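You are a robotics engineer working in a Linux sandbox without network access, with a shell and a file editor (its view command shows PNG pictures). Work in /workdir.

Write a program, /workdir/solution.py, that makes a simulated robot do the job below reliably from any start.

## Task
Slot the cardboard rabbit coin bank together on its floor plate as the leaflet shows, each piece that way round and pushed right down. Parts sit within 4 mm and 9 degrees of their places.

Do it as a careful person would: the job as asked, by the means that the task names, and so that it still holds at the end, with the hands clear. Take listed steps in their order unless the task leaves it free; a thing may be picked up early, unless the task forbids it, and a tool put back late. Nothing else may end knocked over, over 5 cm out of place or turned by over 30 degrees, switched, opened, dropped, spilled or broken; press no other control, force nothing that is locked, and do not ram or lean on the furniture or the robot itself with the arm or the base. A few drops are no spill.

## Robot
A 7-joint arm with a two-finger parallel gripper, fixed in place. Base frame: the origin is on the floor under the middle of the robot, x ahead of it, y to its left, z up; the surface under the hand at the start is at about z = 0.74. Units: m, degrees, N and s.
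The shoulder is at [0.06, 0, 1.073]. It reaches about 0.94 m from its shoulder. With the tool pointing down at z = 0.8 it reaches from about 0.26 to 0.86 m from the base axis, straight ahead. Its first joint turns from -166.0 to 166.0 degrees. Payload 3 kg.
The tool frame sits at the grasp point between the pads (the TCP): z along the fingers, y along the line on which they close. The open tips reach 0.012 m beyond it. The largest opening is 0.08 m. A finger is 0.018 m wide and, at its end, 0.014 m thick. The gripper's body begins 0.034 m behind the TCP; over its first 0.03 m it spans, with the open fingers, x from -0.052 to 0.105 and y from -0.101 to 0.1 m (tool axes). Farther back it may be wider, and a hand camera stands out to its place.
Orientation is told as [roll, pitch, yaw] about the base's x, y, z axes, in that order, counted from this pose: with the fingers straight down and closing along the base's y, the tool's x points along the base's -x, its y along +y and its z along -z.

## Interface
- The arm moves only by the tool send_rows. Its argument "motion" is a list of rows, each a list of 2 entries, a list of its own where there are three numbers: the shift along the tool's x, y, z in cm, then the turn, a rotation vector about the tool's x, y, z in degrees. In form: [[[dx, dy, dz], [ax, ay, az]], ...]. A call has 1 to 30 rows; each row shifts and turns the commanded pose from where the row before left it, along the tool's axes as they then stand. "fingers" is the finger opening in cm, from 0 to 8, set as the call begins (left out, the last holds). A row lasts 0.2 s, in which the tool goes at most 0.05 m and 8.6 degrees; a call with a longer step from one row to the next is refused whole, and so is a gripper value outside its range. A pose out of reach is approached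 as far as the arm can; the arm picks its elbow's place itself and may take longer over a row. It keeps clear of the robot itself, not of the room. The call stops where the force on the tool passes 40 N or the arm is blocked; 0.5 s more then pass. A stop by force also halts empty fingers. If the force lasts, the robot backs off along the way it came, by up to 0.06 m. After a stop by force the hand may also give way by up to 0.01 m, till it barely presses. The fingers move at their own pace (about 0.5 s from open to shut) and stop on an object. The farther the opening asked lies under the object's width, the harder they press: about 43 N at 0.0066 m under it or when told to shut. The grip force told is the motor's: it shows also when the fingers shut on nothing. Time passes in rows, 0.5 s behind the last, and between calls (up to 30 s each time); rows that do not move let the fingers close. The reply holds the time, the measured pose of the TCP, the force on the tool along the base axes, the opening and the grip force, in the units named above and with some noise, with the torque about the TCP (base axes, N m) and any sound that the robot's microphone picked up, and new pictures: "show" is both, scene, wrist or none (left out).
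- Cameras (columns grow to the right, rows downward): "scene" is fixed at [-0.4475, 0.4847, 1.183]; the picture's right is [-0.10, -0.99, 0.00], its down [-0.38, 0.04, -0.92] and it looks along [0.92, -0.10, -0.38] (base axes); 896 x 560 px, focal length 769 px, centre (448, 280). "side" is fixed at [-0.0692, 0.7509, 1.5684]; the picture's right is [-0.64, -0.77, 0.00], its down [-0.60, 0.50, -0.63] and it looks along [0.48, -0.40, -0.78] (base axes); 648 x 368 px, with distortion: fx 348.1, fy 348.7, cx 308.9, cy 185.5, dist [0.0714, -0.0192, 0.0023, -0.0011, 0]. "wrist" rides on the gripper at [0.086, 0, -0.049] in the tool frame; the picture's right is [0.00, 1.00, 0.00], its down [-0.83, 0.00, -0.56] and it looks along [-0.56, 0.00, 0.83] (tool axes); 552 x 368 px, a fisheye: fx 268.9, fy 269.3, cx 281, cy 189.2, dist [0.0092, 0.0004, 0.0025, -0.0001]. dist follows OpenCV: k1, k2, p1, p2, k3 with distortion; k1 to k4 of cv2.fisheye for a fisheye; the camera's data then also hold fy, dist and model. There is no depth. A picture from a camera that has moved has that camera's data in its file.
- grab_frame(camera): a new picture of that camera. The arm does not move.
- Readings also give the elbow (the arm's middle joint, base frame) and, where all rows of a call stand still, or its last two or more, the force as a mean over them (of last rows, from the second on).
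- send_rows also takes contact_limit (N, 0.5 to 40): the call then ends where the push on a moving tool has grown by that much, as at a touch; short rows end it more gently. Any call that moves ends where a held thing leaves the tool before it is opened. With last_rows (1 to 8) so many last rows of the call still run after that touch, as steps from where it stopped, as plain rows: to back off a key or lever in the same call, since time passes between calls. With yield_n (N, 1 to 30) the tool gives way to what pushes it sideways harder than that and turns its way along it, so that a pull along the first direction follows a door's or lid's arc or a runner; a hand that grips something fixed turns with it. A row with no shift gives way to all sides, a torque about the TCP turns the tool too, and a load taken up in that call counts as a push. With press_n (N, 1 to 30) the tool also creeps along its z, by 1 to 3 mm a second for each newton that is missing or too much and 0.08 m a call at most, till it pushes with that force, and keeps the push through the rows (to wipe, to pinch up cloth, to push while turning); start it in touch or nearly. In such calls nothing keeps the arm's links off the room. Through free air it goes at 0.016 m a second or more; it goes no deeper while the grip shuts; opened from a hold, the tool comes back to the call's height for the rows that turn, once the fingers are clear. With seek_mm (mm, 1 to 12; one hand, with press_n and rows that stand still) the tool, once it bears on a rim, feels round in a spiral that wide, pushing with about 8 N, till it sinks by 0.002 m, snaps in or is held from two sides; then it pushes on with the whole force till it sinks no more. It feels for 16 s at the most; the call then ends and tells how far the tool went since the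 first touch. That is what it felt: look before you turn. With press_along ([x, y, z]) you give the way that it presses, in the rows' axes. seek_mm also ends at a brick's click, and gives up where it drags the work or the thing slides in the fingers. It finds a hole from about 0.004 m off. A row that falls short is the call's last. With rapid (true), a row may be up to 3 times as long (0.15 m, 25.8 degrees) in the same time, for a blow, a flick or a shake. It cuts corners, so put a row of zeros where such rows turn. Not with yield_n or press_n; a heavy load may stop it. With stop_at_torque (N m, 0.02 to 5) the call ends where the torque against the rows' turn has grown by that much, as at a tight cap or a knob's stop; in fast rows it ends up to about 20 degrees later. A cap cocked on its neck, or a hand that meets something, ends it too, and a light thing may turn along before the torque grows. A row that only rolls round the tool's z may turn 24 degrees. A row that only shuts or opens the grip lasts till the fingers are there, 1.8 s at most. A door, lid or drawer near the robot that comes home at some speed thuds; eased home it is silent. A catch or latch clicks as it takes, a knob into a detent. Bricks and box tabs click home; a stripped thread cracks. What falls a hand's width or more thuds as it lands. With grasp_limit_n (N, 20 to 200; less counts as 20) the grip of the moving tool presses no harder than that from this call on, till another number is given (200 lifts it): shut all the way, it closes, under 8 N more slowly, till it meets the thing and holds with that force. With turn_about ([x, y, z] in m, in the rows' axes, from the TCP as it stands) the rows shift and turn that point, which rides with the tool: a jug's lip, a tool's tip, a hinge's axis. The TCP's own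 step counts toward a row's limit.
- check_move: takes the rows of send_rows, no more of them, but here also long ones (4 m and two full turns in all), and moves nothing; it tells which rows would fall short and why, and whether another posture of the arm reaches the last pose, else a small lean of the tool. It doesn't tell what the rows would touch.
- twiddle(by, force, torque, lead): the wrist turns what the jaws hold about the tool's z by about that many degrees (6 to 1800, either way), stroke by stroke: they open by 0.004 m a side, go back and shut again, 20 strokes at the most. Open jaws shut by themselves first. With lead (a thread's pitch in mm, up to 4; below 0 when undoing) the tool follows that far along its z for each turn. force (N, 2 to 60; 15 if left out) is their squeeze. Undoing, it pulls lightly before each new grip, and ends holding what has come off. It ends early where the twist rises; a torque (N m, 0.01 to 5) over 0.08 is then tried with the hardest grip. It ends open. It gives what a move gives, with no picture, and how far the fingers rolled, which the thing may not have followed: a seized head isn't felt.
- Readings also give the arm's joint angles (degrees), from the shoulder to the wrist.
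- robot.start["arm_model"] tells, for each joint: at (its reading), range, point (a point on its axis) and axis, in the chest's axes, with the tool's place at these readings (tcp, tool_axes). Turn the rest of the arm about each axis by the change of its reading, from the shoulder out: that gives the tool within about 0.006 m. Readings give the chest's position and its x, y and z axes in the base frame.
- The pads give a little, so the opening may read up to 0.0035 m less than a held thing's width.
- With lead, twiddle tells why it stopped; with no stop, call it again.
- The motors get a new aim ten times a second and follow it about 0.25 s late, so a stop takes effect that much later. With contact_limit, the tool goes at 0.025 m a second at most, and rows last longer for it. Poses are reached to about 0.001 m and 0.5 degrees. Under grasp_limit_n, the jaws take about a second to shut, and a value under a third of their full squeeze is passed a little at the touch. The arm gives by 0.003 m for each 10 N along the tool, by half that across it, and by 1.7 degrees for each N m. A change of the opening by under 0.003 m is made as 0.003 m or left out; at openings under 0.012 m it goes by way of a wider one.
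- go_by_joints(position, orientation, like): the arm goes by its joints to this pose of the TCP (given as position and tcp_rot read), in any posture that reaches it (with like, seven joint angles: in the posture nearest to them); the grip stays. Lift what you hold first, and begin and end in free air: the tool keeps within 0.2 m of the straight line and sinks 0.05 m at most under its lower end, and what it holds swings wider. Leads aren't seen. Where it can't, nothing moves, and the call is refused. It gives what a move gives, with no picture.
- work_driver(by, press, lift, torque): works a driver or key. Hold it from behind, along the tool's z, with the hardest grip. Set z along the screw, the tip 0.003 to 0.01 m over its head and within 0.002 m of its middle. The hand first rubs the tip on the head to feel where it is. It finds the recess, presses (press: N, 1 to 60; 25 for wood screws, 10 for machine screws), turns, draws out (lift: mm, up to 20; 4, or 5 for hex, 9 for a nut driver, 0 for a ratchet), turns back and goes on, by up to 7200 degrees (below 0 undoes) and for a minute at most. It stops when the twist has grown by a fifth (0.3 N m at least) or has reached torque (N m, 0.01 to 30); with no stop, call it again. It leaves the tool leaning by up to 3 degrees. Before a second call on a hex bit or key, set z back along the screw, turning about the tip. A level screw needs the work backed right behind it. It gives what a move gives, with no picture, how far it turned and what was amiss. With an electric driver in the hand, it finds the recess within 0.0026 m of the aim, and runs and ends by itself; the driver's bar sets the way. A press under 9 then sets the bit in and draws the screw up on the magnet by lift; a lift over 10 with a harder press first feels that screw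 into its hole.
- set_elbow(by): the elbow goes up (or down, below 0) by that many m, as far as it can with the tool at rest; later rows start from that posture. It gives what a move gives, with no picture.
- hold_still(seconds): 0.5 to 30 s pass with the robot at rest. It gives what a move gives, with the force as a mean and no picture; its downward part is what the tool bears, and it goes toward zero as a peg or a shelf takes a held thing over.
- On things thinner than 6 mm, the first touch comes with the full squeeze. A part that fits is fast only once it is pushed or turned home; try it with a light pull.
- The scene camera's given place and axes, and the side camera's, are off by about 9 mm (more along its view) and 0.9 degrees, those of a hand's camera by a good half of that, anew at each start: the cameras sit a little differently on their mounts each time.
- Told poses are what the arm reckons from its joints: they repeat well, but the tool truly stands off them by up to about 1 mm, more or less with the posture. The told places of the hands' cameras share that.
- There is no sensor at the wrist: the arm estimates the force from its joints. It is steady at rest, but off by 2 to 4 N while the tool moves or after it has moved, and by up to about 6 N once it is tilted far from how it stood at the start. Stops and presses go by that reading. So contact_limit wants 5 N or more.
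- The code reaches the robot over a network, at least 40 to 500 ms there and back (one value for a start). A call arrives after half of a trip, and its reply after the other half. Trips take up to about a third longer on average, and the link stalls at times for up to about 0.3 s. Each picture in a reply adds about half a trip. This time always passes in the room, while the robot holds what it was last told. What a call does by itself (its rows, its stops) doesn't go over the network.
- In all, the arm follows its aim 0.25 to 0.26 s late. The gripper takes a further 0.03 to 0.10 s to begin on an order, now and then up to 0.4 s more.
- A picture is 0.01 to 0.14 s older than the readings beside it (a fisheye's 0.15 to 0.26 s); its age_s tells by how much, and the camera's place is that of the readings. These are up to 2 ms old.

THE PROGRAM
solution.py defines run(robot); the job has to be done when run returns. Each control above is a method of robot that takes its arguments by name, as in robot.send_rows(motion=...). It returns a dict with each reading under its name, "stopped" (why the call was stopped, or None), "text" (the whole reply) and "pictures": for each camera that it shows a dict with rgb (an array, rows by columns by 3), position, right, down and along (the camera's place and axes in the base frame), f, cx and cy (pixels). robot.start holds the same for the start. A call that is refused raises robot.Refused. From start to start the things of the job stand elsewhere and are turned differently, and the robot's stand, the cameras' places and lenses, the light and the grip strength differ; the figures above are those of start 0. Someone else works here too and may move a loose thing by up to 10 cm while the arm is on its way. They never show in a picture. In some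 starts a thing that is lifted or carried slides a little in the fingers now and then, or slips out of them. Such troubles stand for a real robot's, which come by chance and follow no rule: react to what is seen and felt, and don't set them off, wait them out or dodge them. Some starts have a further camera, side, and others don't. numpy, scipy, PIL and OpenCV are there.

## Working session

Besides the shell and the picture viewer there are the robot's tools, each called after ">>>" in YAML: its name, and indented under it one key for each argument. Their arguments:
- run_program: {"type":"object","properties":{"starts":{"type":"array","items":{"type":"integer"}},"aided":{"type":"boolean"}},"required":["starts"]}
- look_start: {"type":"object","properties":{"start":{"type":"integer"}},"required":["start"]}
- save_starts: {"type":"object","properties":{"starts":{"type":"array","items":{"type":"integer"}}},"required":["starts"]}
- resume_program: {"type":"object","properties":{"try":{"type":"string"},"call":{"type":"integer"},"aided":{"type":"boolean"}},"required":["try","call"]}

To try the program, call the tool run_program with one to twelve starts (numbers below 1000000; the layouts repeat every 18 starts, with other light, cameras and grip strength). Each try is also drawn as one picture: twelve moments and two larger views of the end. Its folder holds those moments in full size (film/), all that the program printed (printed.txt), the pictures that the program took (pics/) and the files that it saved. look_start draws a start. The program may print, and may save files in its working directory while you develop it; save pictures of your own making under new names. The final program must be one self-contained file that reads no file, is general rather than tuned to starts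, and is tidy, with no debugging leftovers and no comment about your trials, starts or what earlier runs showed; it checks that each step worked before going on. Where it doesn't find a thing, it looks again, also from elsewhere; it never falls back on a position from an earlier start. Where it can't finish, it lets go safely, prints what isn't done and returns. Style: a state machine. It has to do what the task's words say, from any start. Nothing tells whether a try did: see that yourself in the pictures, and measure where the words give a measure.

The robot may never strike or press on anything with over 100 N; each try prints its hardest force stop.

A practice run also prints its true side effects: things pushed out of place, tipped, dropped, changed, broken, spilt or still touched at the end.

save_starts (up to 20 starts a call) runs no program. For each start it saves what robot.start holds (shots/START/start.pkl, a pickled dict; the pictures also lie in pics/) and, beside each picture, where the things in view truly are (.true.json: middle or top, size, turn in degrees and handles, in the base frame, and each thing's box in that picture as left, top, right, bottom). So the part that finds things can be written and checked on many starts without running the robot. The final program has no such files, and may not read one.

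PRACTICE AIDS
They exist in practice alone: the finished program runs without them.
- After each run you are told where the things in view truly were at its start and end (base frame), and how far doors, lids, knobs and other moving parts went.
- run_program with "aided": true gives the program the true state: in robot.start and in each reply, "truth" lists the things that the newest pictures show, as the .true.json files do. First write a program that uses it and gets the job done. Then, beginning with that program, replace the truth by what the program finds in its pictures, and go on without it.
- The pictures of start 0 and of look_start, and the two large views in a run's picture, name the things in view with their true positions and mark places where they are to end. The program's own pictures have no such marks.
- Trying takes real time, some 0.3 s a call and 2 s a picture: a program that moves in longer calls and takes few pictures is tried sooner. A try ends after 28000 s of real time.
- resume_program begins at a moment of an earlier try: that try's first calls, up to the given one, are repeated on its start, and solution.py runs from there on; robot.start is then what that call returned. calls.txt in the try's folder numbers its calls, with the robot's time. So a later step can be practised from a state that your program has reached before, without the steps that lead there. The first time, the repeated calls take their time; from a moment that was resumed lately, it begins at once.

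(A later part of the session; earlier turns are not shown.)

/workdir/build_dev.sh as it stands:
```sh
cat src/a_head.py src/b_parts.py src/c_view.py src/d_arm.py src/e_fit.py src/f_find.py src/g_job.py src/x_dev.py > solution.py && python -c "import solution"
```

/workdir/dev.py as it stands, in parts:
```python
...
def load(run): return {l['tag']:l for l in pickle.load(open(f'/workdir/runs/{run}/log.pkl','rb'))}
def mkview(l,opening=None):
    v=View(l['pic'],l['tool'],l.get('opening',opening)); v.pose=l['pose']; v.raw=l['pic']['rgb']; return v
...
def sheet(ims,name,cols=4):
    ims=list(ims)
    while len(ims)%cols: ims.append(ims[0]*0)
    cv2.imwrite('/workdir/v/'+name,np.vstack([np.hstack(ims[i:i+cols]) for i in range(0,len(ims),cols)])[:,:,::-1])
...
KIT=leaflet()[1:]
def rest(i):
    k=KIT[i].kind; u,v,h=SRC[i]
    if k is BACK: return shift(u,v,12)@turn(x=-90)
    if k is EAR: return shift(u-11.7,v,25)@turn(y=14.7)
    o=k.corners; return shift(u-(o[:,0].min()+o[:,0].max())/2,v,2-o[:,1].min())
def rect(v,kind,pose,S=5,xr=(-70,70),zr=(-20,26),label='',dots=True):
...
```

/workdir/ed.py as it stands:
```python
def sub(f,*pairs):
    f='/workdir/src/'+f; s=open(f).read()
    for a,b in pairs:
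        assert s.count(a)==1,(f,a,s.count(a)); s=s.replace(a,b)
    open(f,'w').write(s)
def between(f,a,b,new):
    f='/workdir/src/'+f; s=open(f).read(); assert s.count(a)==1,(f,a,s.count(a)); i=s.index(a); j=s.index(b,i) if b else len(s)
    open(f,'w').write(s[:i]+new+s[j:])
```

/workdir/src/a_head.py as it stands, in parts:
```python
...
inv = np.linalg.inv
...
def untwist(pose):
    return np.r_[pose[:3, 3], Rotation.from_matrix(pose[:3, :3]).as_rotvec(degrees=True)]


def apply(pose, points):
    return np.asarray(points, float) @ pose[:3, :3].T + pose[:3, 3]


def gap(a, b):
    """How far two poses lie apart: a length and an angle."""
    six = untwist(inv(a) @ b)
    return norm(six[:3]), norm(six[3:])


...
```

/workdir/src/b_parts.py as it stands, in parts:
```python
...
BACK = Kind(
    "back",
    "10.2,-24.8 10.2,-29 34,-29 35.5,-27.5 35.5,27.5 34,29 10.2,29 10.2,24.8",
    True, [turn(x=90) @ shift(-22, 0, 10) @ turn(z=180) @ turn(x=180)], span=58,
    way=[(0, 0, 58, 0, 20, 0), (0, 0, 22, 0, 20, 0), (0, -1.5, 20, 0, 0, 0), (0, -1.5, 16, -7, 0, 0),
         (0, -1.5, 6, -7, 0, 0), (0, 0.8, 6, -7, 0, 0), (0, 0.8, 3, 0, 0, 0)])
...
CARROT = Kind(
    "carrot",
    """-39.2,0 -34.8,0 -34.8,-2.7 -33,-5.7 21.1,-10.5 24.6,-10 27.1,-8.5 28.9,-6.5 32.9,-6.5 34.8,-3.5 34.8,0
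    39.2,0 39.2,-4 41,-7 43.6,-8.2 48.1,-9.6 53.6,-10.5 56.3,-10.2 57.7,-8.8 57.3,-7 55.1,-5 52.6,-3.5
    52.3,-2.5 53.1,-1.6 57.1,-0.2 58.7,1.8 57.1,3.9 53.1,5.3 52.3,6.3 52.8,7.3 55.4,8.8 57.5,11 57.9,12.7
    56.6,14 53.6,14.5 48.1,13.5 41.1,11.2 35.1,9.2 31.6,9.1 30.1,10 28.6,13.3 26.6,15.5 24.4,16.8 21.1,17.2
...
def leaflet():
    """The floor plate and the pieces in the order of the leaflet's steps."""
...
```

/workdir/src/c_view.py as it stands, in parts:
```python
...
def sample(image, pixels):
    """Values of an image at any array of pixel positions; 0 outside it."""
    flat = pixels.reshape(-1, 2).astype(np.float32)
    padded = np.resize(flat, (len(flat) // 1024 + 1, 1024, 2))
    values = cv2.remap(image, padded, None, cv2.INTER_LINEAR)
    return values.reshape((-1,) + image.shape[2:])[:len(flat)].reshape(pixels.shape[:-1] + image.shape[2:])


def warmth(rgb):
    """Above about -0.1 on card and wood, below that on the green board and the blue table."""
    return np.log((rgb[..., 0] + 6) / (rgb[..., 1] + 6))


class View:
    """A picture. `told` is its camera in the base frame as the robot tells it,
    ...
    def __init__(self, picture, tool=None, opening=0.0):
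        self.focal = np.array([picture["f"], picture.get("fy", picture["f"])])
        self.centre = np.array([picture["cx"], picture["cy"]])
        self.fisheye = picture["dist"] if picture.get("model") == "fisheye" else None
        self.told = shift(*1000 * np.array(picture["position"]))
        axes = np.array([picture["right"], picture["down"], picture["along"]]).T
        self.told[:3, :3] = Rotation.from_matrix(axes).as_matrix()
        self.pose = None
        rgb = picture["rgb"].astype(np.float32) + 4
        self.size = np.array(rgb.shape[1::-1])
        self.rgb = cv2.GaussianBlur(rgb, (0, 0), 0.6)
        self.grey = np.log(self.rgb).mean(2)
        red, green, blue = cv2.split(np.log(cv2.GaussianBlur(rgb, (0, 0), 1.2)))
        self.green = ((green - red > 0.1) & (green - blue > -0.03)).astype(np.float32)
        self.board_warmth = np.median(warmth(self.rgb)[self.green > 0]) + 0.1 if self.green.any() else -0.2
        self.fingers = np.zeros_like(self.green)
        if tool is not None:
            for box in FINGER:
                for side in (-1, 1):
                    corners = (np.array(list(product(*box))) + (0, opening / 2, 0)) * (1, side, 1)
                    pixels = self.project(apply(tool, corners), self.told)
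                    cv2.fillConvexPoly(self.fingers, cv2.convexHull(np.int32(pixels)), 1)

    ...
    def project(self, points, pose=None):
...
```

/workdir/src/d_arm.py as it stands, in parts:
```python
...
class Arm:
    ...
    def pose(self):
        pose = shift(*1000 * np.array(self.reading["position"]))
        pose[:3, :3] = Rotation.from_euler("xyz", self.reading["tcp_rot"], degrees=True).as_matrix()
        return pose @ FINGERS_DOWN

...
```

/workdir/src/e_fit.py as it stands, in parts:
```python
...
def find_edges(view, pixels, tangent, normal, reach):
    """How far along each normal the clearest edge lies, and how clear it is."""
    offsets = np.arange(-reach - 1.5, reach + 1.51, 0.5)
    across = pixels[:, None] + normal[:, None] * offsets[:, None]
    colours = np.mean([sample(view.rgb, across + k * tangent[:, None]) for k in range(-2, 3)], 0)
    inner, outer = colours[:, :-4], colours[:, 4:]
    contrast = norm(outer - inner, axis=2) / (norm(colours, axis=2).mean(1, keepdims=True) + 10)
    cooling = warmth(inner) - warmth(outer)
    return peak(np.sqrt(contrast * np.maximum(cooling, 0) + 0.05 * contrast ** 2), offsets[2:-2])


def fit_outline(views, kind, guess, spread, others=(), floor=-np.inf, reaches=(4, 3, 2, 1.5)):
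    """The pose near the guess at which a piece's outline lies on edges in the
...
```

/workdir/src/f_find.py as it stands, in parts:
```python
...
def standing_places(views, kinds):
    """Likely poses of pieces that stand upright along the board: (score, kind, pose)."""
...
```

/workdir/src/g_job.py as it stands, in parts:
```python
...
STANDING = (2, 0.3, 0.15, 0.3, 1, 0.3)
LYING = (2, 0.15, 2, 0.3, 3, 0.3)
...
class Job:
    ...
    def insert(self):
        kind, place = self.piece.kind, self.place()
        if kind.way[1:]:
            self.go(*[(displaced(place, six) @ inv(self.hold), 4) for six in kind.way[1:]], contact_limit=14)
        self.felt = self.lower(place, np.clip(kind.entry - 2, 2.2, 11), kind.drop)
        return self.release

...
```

View /workdir/v/a.png

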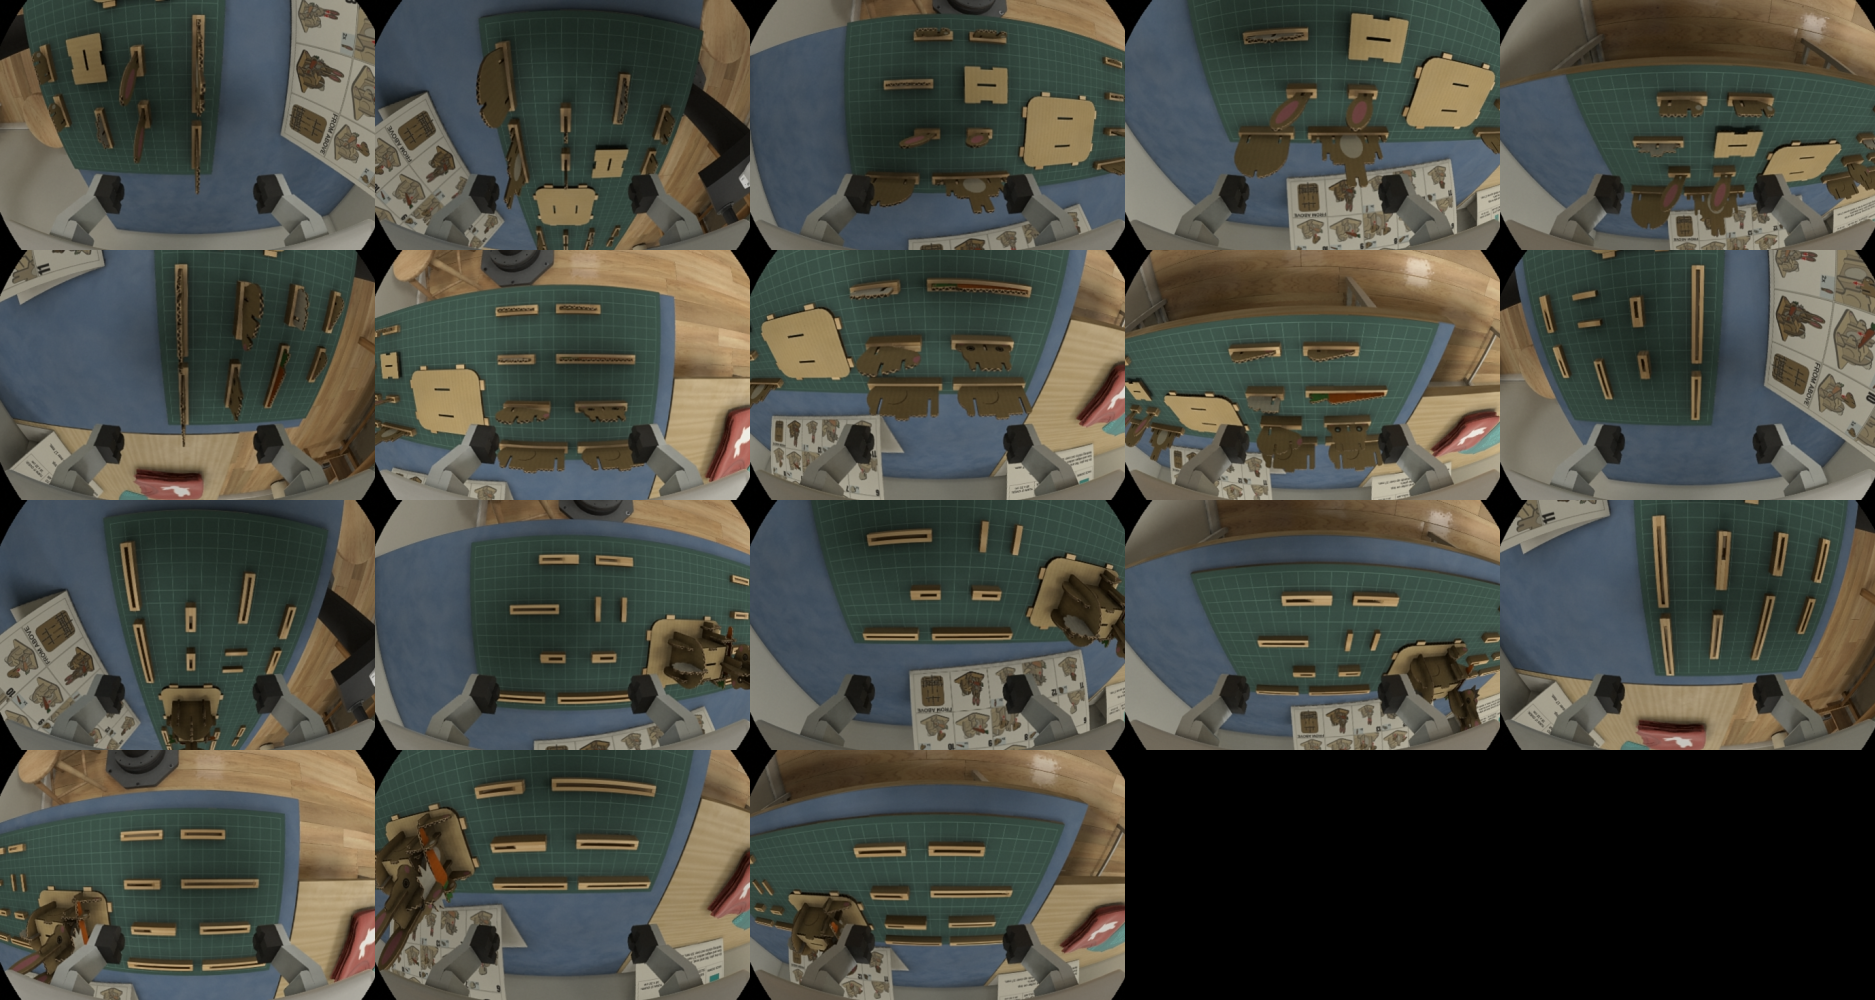

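```bash
cd /workdir && cat > t_find.py <<'EOF'
from dev import *
import sys,time
def views(run):
    L=load(run); out=[]
    for t,l in L.items():
        if t.startswith('-1 survey'): break
        if t.startswith('-1 extra') and abs(l['pose'][0,3])<300: out.append(mkview(l))
    return out
if __name__=='__main__':
  for run in sys.argv[1:]:
    vs=views(run)
    t=time.time(); kinds=list({p.kind:0 for p in KIT if p.kind is not BACK})
    c=sorted(standing_places(vs,kinds),key=lambda r:-r[0]); print(run,len(vs),len(c),round(time.time()-t,1))
    for i,p in enumerate(KIT):
        if p.kind is BACK: continue
        near=[r for r in c if abs(r[2][1,3]-rest(i)[1,3])<15 and abs(r[2][0,3]-rest(i)[0,3])<40]
        mine=[r for r in c if r[1] is p.kind]; rank=[k for k,r in enumerate(mine) if gap(r[2],rest(i))[0]<5 and gap(r[2],rest(i))[1]<5]
        print('%-10s'%p.name,rank[:1],' | '.join('%.2f %s %s'%(s,k.name,np.round(untwist(inv(rest(i))@P)[[0,1,4,5]]).astype(int)) for s,k,P in near[:3]))
EOF
python t_find.py 011_start23 011_start37
```

```text
011_start23 8 674 4.7
far flank  [0] 0.72 flank [0 1 0 0] | 0.63 flank [  0   1   0 180] | 0.54 flank [ 14  -1   0 178]
near flank [1] 0.70 flank [-1  1  0  0] | 0.59 flank [ 15  -1   0 178] | 0.59 flank [  9   1   0 180]
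chest      [0] 0.71 chest [-1  1  0  0] | 0.50 flank [ -3   1   0 180] | 0.49 flank [3 1 0 0]
rump       [0] 0.72 rump [1 1 0 0] | 0.58 rump [ 11  -1 -15   0] | 0.58 rump [-11  -1  15   0]
tail       [7] 0.53 foot [  4   7   0 180] | 0.52 tail [ 0 -3  0  0] | 0.48 tail [ 2 -1 15  0]
far foot   [0] 0.73 foot [-2  1  0  0] | 0.62 whiskers [-12   1   0   0] | 0.56 foot [ 0  1 15  0]
near foot  [1] 0.72 foot [0 1 0 0] | 0.62 whiskers [-8  1  0  0] | 0.58 foot [-12   1   0 180]
far paw    [0] 0.65 foot [-5  9 15  0] | 0.63 foot [-33   9   0 178] | 0.60 foot [-3 -7  0  0]
near paw   [1] 0.63 foot [ 1  9 15  0] | 0.62 foot [-29   9   0 178] | 0.57 tail [ -1   3   0 178]
carrot     [] 0.65 carrot [-5  1  0  0] | 0.65 foot [17 -3  0  0] | 0.62 foot [19 -1 15  0]
muzzle     [0] 0.61 face [-18  -9   0   0] | 0.53 face [-18  -9  15   0] | 0.52 muzzle [ 0 -1  0  0]
face       [1] 0.59 face [0 3 0 0] | 0.54 tail [  0 -11   0 180] | 0.54 tail [-28 -11   0   0]
whiskers   [0] 0.65 whiskers [0 1 0 0] | 0.54 foot [ -2  -1 -15   0] | 0.52 foot [  0  -1   0 178]
far ear    [1] 0.63 ear [ 1 -3  0  0] | 0.50 ear [ 11  -1 -15   0] | 0.46 foot [ -3  -3   0 179]
near ear   [0] 0.70 ear [ 0 -1  0  0] | 0.57 ear [ 12  -1 -15   0] | 0.52 ear [ 13  -1   0 180]
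011_start37 8 630 4.4
far flank  [1] 0.67 flank [0 1 0 0] | 0.57 flank [  0   1   0 180] | 0.51 flank [  2   1   0 178]
near flank [0] 0.68 flank [-1  1  0  0] | 0.59 flank [ 15  -1   0 178] | 0.58 flank [  9  -1   0 180]
chest      [0] 0.69 chest [-1  1  0  0] | 0.48 flank [ -3   1   0 180] | 0.47 flank [3 1 0 0]
rump       [0] 0.71 rump [1 1 0 0] | 0.59 rump [ 11  -1 -15   0] | 0.59 rump [-11  -1  15   0]
tail       [5] 0.53 foot [  4   7   0 180] | 0.51 tail [ 0 -3  0  0] | 0.48 tail [ 2  1 15  0]
far foot   [0] 0.70 foot [-2  1  0  0] | 0.58 whiskers [-12   1   0   0] | 0.54 foot [ 0  1 15  0]
near foot  [1] 0.70 foot [0 1 0 0] | 0.59 whiskers [-8  1  0  0] | 0.56 foot [-12   3   0 180]
far paw    [1] 0.66 foot [-5  9 15  0] | 0.63 foot [-33   9   0 178] | 0.58 tail [-27   1 -15   0]
near paw   [0] 0.61 foot [ 1  9 15  0] | 0.61 foot [-29   9   0 178] | 0.56 tail [ -1   1   0 178]
carrot     [] 0.67 carrot [-5  1  0  0] | 0.62 foot [19 -1 15  0] | 0.61 foot [-11  -1   0 178]
muzzle     [0] 0.60 face [-18  -7   0   0] | 0.54 muzzle [ 0 -1  0  0] | 0.52 face [-20  -9  15   0]
face       [0] 0.61 face [0 3 0 0] | 0.51 tail [ 12  11   0 178] | 0.51 paw [-16  11   0 180]
whiskers   [0] 0.65 whiskers [0 1 0 0] | 0.54 foot [ -2  -1 -15   0] | 0.51 foot [  0  -1   0 178]
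far ear    [1] 0.61 ear [1 1 0 0] | 0.50 ear [ 11  -1 -15   0] | 0.47 foot [ 15  -7 -15   0]
near ear   [0] 0.70 ear [ 0 -1  0  0] | 0.57 ear [ 12  -1 -15   0] | 0.52 ear [ 13   1   0 180]
```

```bash
cd /workdir && cat > /tmp/t.py <<'EOF'
import sys; sys.path.insert(0,'/workdir')
from t_find import *
for run in ['011_start23','011_start25','011_start28','011_start37','011_start42']:
    L=load(run); vs=views(run); v=[v for v in vs if v.pose[0,3]<0 and v.pose[1,3]<-250][0]
    pts={'board':(-230,-120,0),'table':(-300,-225,-7),'card':apply(rest(12),(0,-2,15)),'tail':apply(rest(5),(20,-2,-3)),'leaf':apply(rest(10),(43,-2,5)),'orange':apply(rest(10),(10,-2,6)),'plate':(-60,-40,8)}
    out=[]
    for k,p in pts.items():
        c=sample(cv2.blur(v.rgb,(3,3)),v.project(np.array([p],float)))[0]+6; out.append('%s %.2f/%.2f'%(k,np.log(c[0]/c[1]),np.log(c[0]/c[2])))
    print(run,' '.join(out))
EOF
python /tmp/t.py; grep -h "   inspect" runs/011_start{23,28,32,35,37,45}/log.txt | awk '{printf "%s ", $NF} END {print ""}'; grep -h -A3 "== inspect carrot" runs/011_start*/log.txt | grep "   inspect"
```

```text
011_start23 board -0.26/-0.15 table 0.12/0.31 card 0.16/0.59 tail 0.04/0.23 leaf -0.51/0.25 orange 0.67/1.75 plate 0.14/0.51
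011_start25 board -0.26/-0.14 table -0.15/-0.27 card 0.15/0.59 tail 0.03/0.23 leaf -0.49/0.26 orange 0.66/1.73 plate 0.14/0.50
011_start28 board -0.25/-0.19 table -0.15/-0.33 card 0.17/0.53 tail 0.04/0.18 leaf -0.50/0.16 orange 0.65/1.58 plate 0.14/0.45
011_start37 board -0.23/-0.13 table -0.12/-0.27 card 0.18/0.59 tail 0.07/0.24 leaf -0.47/0.26 orange 0.68/1.71 plate 0.17/0.50
011_start42 board -0.22/-0.10 table -0.10/-0.22 card 0.21/0.65 tail 0.08/0.28 leaf -0.45/0.29 orange 0.70/1.70 plate 0.18/0.54
1.0 0.99 0.8 0.78 0.92 0.53 0.69 0.67 0.82 0.85 0.27 0.67 0.81 0.62 0.85 0.86 0.96 0.98 0.76 0.75 0.89 0.67 0.64 0.62 0.85 0.83 0.23 0.96 0.99 0.81 0.76 0.9 0.61 0.67 0.72 0.82 0.83 0.29 0.74 0.85 0.58 0.85 0.89 0.96 0.98 0.84 0.76 0.89 0.54 0.69 0.64 0.82 0.8 0.28 0.68 0.75 0.72 0.84 0.83 0.97 0.99 0.78 0.74 0.95 0.66 0.72 0.62 0.83 0.82 0.35 0.68 0.74 0.58 0.84 0.82 0.97 0.99 0.77 0.68 0.98 0.54 0.72 0.74 0.9 0.96 0.35 0.71 0.69 0.49 0.74 0.82 
   inspect [ 0.3 -0.5 -0.2  0.1 -1.2  0.1] 0.27
   inspect [ 3.   0.4 -0.1 -0.  -1.  -0.1] 0.23
   inspect [ 0.7 -0.3 -0.1  0.  -0.8  0. ] 0.31
   inspect [ 0.4 -0.2 -0.1  0.  -0.4  0. ] 0.29
   inspect [ 1.  -0.3 -0.1  0.  -0.7  0.1] 0.28
   inspect [ 0.6 -0.1 -0.   0.  -0.3  0. ] 0.35
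   inspect [-0.  -0.3 -0.1  0.1 -0.   0. ] 0.35
```

```bash
cd /workdir && python - <<'EOF'
from ed import *
sub('c_view.py',('''    """Above about -0.1 on card and wood, below that on the green board and the blue table."""
    return np.log((rgb[..., 0] + 6) / (rgb[..., 1] + 6))''','''    """High on card, print and wood, low on the green board and the blue table."""
    return np.log((rgb[..., 0] + 6) / (rgb[..., 2] + 6))'''),(" if self.green.any() else -0.2"," if self.green.any() else 0.0"))
EOF
cat > t_insp.py <<'EOF'
from dev import *
import sys
ims=[]; K=leaflet()
for run in ['011_start23','011_start28','011_start37','011_start45']:
    L=load(run); out=[]
    for i,p in enumerate(KIT):
        if '%d inspect0'%i not in L: continue
        l=L['%d inspect0'%i]; v=mkview(l); P=rest(i); ly=p.kind is BACK
        others=[(k.kind,q) for j,(k,q) in enumerate(zip(K,l['poses'])) if j!=i+1]
        Q,q=fit_outline([v],p.kind,P,LYING if ly else STANDING,others,0 if ly else 14); d=untwist(inv(P)@Q); out.append('%.2f(%.1f,%.1f)'%(q,d[0],d[4]))
        if i==10: ims.append(rect(v,CARROT,P,S=7,zr=(-8,26),label=run))
    print(run,' '.join(out))
sheet(ims,'a.png',1)
EOF
python t_insp.py
```

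```text
011_start23 0.99(-0.0,0.2) 0.98(-0.0,0.1) 0.86(0.2,-0.0) 0.74(0.1,0.1) 0.98(0.4,0.0) 0.61(-0.1,-0.2) 0.74(-0.4,-0.1) 0.67(-0.4,-0.2) 0.82(0.1,0.1) 0.85(0.1,0.1) 0.54(-0.5,-0.9) 0.69(-0.2,-0.1) 0.81(-0.2,0.2) 0.66(-0.0,0.2) 0.82(1.2,-0.3) 0.85(1.2,-0.4)
011_start28 0.98(-0.1,0.1) 0.98(-0.1,0.2) 0.83(0.2,0.0) 0.72(0.3,-0.1) 0.97(0.5,0.2) 0.67(-0.1,0.0) 0.59(-0.5,-0.3) 0.49(-0.8,0.3) 0.82(0.0,-0.2) 0.82(0.2,-0.4) 0.37(-0.6,0.2)
011_start37 0.95(-0.0,0.1) 0.97(-0.1,0.1) 0.83(0.2,0.1) 0.70(0.3,-0.0) 0.98(0.3,0.1) 0.64(0.0,-0.2) 0.72(-0.4,-0.2) 0.64(-0.5,-0.3) 0.82(0.1,-0.1) 0.79(0.1,-0.1) 0.52(-0.4,-0.8) 0.71(-0.2,-0.4) 0.78(-0.1,-0.3) 0.66(-0.0,0.1) 0.86(1.1,-0.4) 0.78(1.1,-0.3)
011_start45 0.95(-0.1,0.3) 0.97(-0.1,0.1) 0.79(0.1,0.2) 0.63(0.3,-0.2) 0.98(0.4,0.1) 0.54(-0.0,-0.5) 0.72(-0.5,-0.2) 0.74(-0.4,-0.1) 0.86(0.0,-0.1) 0.92(0.1,-0.2) 0.45(-0.6,-0.9) 0.74(-0.4,-0.1) 0.74(-0.1,-0.1) 0.56(0.2,0.0) 0.72(1.2,-0.4) 0.81(1.2,-0.5)
```

View /workdir/v/a.png

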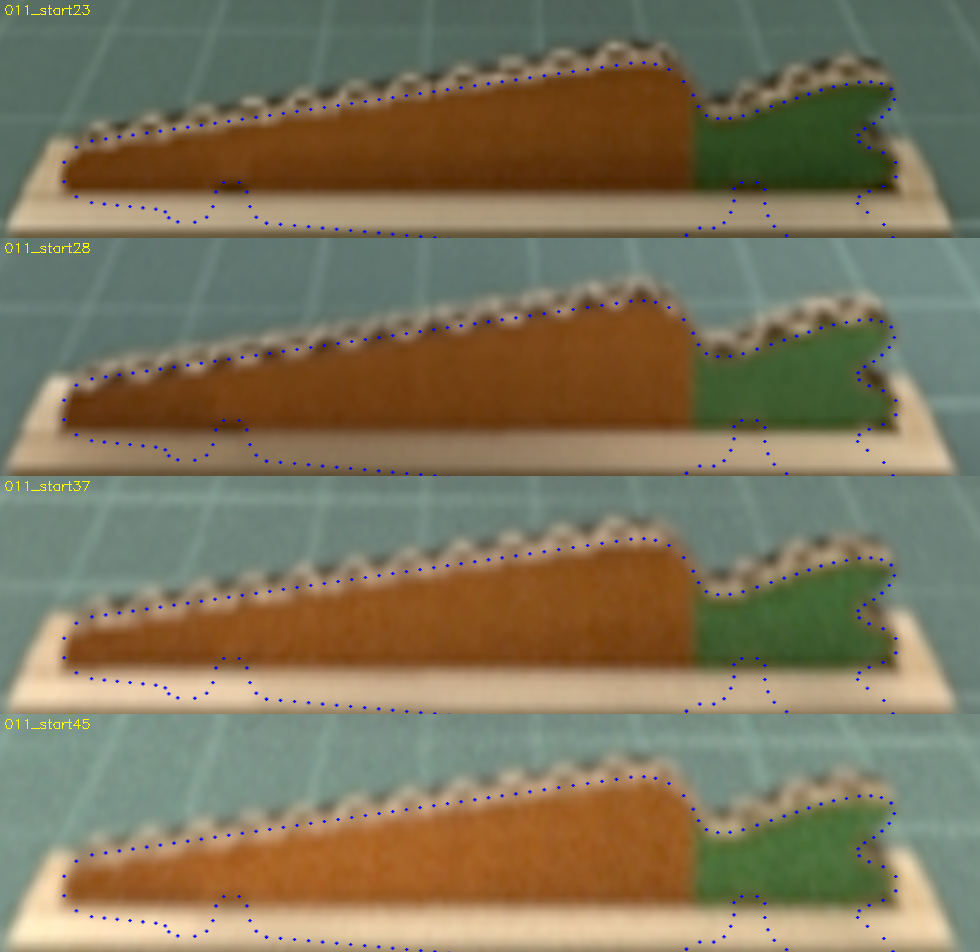

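```bash
cd /workdir && python - <<'EOF'
from ed import *
sub('e_fit.py',("    cooling = warmth(inner) - warmth(outer)\n","    cooling = np.minimum(warmth(inner), view.board_warmth + 0.7) - warmth(outer)\n"))
EOF
python t_insp.py; sed -i 's/board_warmth + 0.7/board_warmth + 0.45/' src/e_fit.py; python t_insp.py
```

```text
011_start23 0.99(-0.0,0.2) 0.98(-0.0,0.1) 0.86(0.2,-0.0) 0.74(0.1,0.1) 0.98(0.4,0.0) 0.61(-0.1,-0.2) 0.72(-0.4,-0.0) 0.69(-0.4,-0.2) 0.82(0.1,0.1) 0.85(0.1,0.1) 0.56(-0.3,-0.9) 0.70(-0.2,-0.1) 0.81(-0.2,0.2) 0.66(-0.0,0.2) 0.81(1.2,-0.3) 0.85(1.2,-0.4)
011_start28 0.98(-0.1,0.1) 0.98(-0.1,0.2) 0.83(0.2,0.0) 0.72(0.3,-0.1) 0.97(0.5,0.2) 0.67(-0.1,0.0) 0.59(-0.5,-0.3) 0.51(-0.8,0.5) 0.82(0.0,-0.2) 0.82(0.2,-0.4) 0.31(0.2,-1.1)
011_start37 0.95(-0.0,0.1) 0.97(-0.1,0.1) 0.83(0.2,0.1) 0.70(0.3,-0.0) 0.98(0.3,0.1) 0.64(0.0,-0.2) 0.72(-0.4,-0.2) 0.64(-0.5,-0.3) 0.82(0.1,-0.1) 0.79(0.1,-0.2) 0.56(-0.1,-0.9) 0.71(-0.2,-0.4) 0.78(-0.1,-0.3) 0.66(-0.0,0.1) 0.86(1.1,-0.4) 0.78(1.1,-0.3)
011_start45 0.95(-0.1,0.3) 0.97(-0.1,0.1) 0.79(0.1,0.2) 0.63(0.3,-0.2) 0.98(0.4,0.1) 0.54(-0.0,-0.5) 0.72(-0.5,-0.2) 0.74(-0.4,-0.1) 0.86(0.0,-0.1) 0.92(0.1,-0.2) 0.63(-0.1,-1.3) 0.74(-0.4,-0.1) 0.74(-0.1,-0.1) 0.56(0.2,0.0) 0.72(1.2,-0.4) 0.81(1.2,-0.5)
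011_start23 0.99(-0.1,0.2) 0.99(-0.0,0.1) 0.80(0.2,-0.1) 0.77(0.1,0.1) 0.89(0.4,0.0) 0.61(-0.1,-0.2) 0.69(-0.3,0.0) 0.77(-0.3,-0.1) 0.82(0.1,-0.1) 0.85(0.2,-0.1) 0.76(-0.1,-0.8) 0.66(-0.2,0.0) 0.72(-0.1,0.2) 0.65(-0.0,0.2) 0.82(1.2,-0.3) 0.85(1.1,-0.3)
011_start28 0.95(-0.1,0.2) 0.97(-0.1,0.2) 0.77(0.2,0.0) 0.71(0.3,-0.0) 0.86(0.5,0.2) 0.66(-0.1,0.0) 0.67(-0.3,-0.2) 0.62(-0.7,0.6) 0.82(0.1,-0.4) 0.82(0.2,-0.5) 0.59(-0.1,-0.2)
011_start37 0.96(0.0,0.1) 0.97(-0.1,0.2) 0.77(0.2,0.1) 0.68(0.2,-0.0) 0.94(0.3,0.1) 0.64(-0.0,-0.2) 0.69(-0.3,-0.2) 0.62(-0.3,-0.3) 0.80(0.2,-0.2) 0.80(0.1,-0.2) 0.79(0.1,-0.8) 0.72(-0.3,-0.4) 0.68(-0.1,-0.2) 0.66(-0.0,0.1) 0.81(1.0,-0.3) 0.82(1.1,-0.2)
011_start45 0.93(-0.2,0.3) 0.96(-0.1,0.1) 0.76(0.0,0.2) 0.63(0.2,-0.1) 0.97(0.4,0.1) 0.54(-0.0,-0.5) 0.72(-0.4,-0.2) 0.77(-0.3,-0.0) 0.89(0.1,-0.3) 0.96(0.2,-0.5) 0.89(0.1,-0.9) 0.75(-0.3,-0.2) 0.72(-0.1,-0.2) 0.56(0.2,0.0) 0.72(1.1,-0.3) 0.82(1.1,-0.3)
```

```bash
cd /workdir && cat > /tmp/t.py <<'EOF'
import sys; sys.path.insert(0,'/workdir')
from dev import *
BOX=[((-21,21),(-102,102),(-50,-34)),((-30,30),(-104,104),(-110,-50)),((-52,-20),(-20,20),(-85,-44)),((66,105),(-18,18),(-72,-32)),((20,90),(-12,12),(-105,-60)),((-48,48),(-48,48),(-200,-110))]
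ims=[]
for run,tag in (('010_start3','0 shown0'),('010_start12','2 shown0')):
    L=load(run); l=L[tag]; v=View(l['scene']); v.pose=inv(l['tool'])@v.told
    S=2.2; xs=np.arange(-110,130,1/S); zs=np.arange(-230,30,1/S)
    P=np.stack(np.broadcast_arrays(xs[None],0,zs[:,None]),-1)
    im=cv2.remap(l['scene']['rgb'],v.project(P).astype(np.float32),None,cv2.INTER_CUBIC); im=(255*(im/255.)**0.7).astype(np.uint8)
    for (x0,x1),_,(z0,z1) in BOX+[((-9,9),0,(-8,12))]: cv2.rectangle(im,(int((x0+110)*S),int((z0+230)*S)),(int((x1+110)*S),int((z1+230)*S)),(255,0,0),1)
    ims.append(im); print(v.pose[:3,3])
sheet(ims,'a.png',2)
EOF
python /tmp/t.py
```

```text
[   2.09 -717.26 -355.91]
[  -0.03  756.51 -309.06]
```

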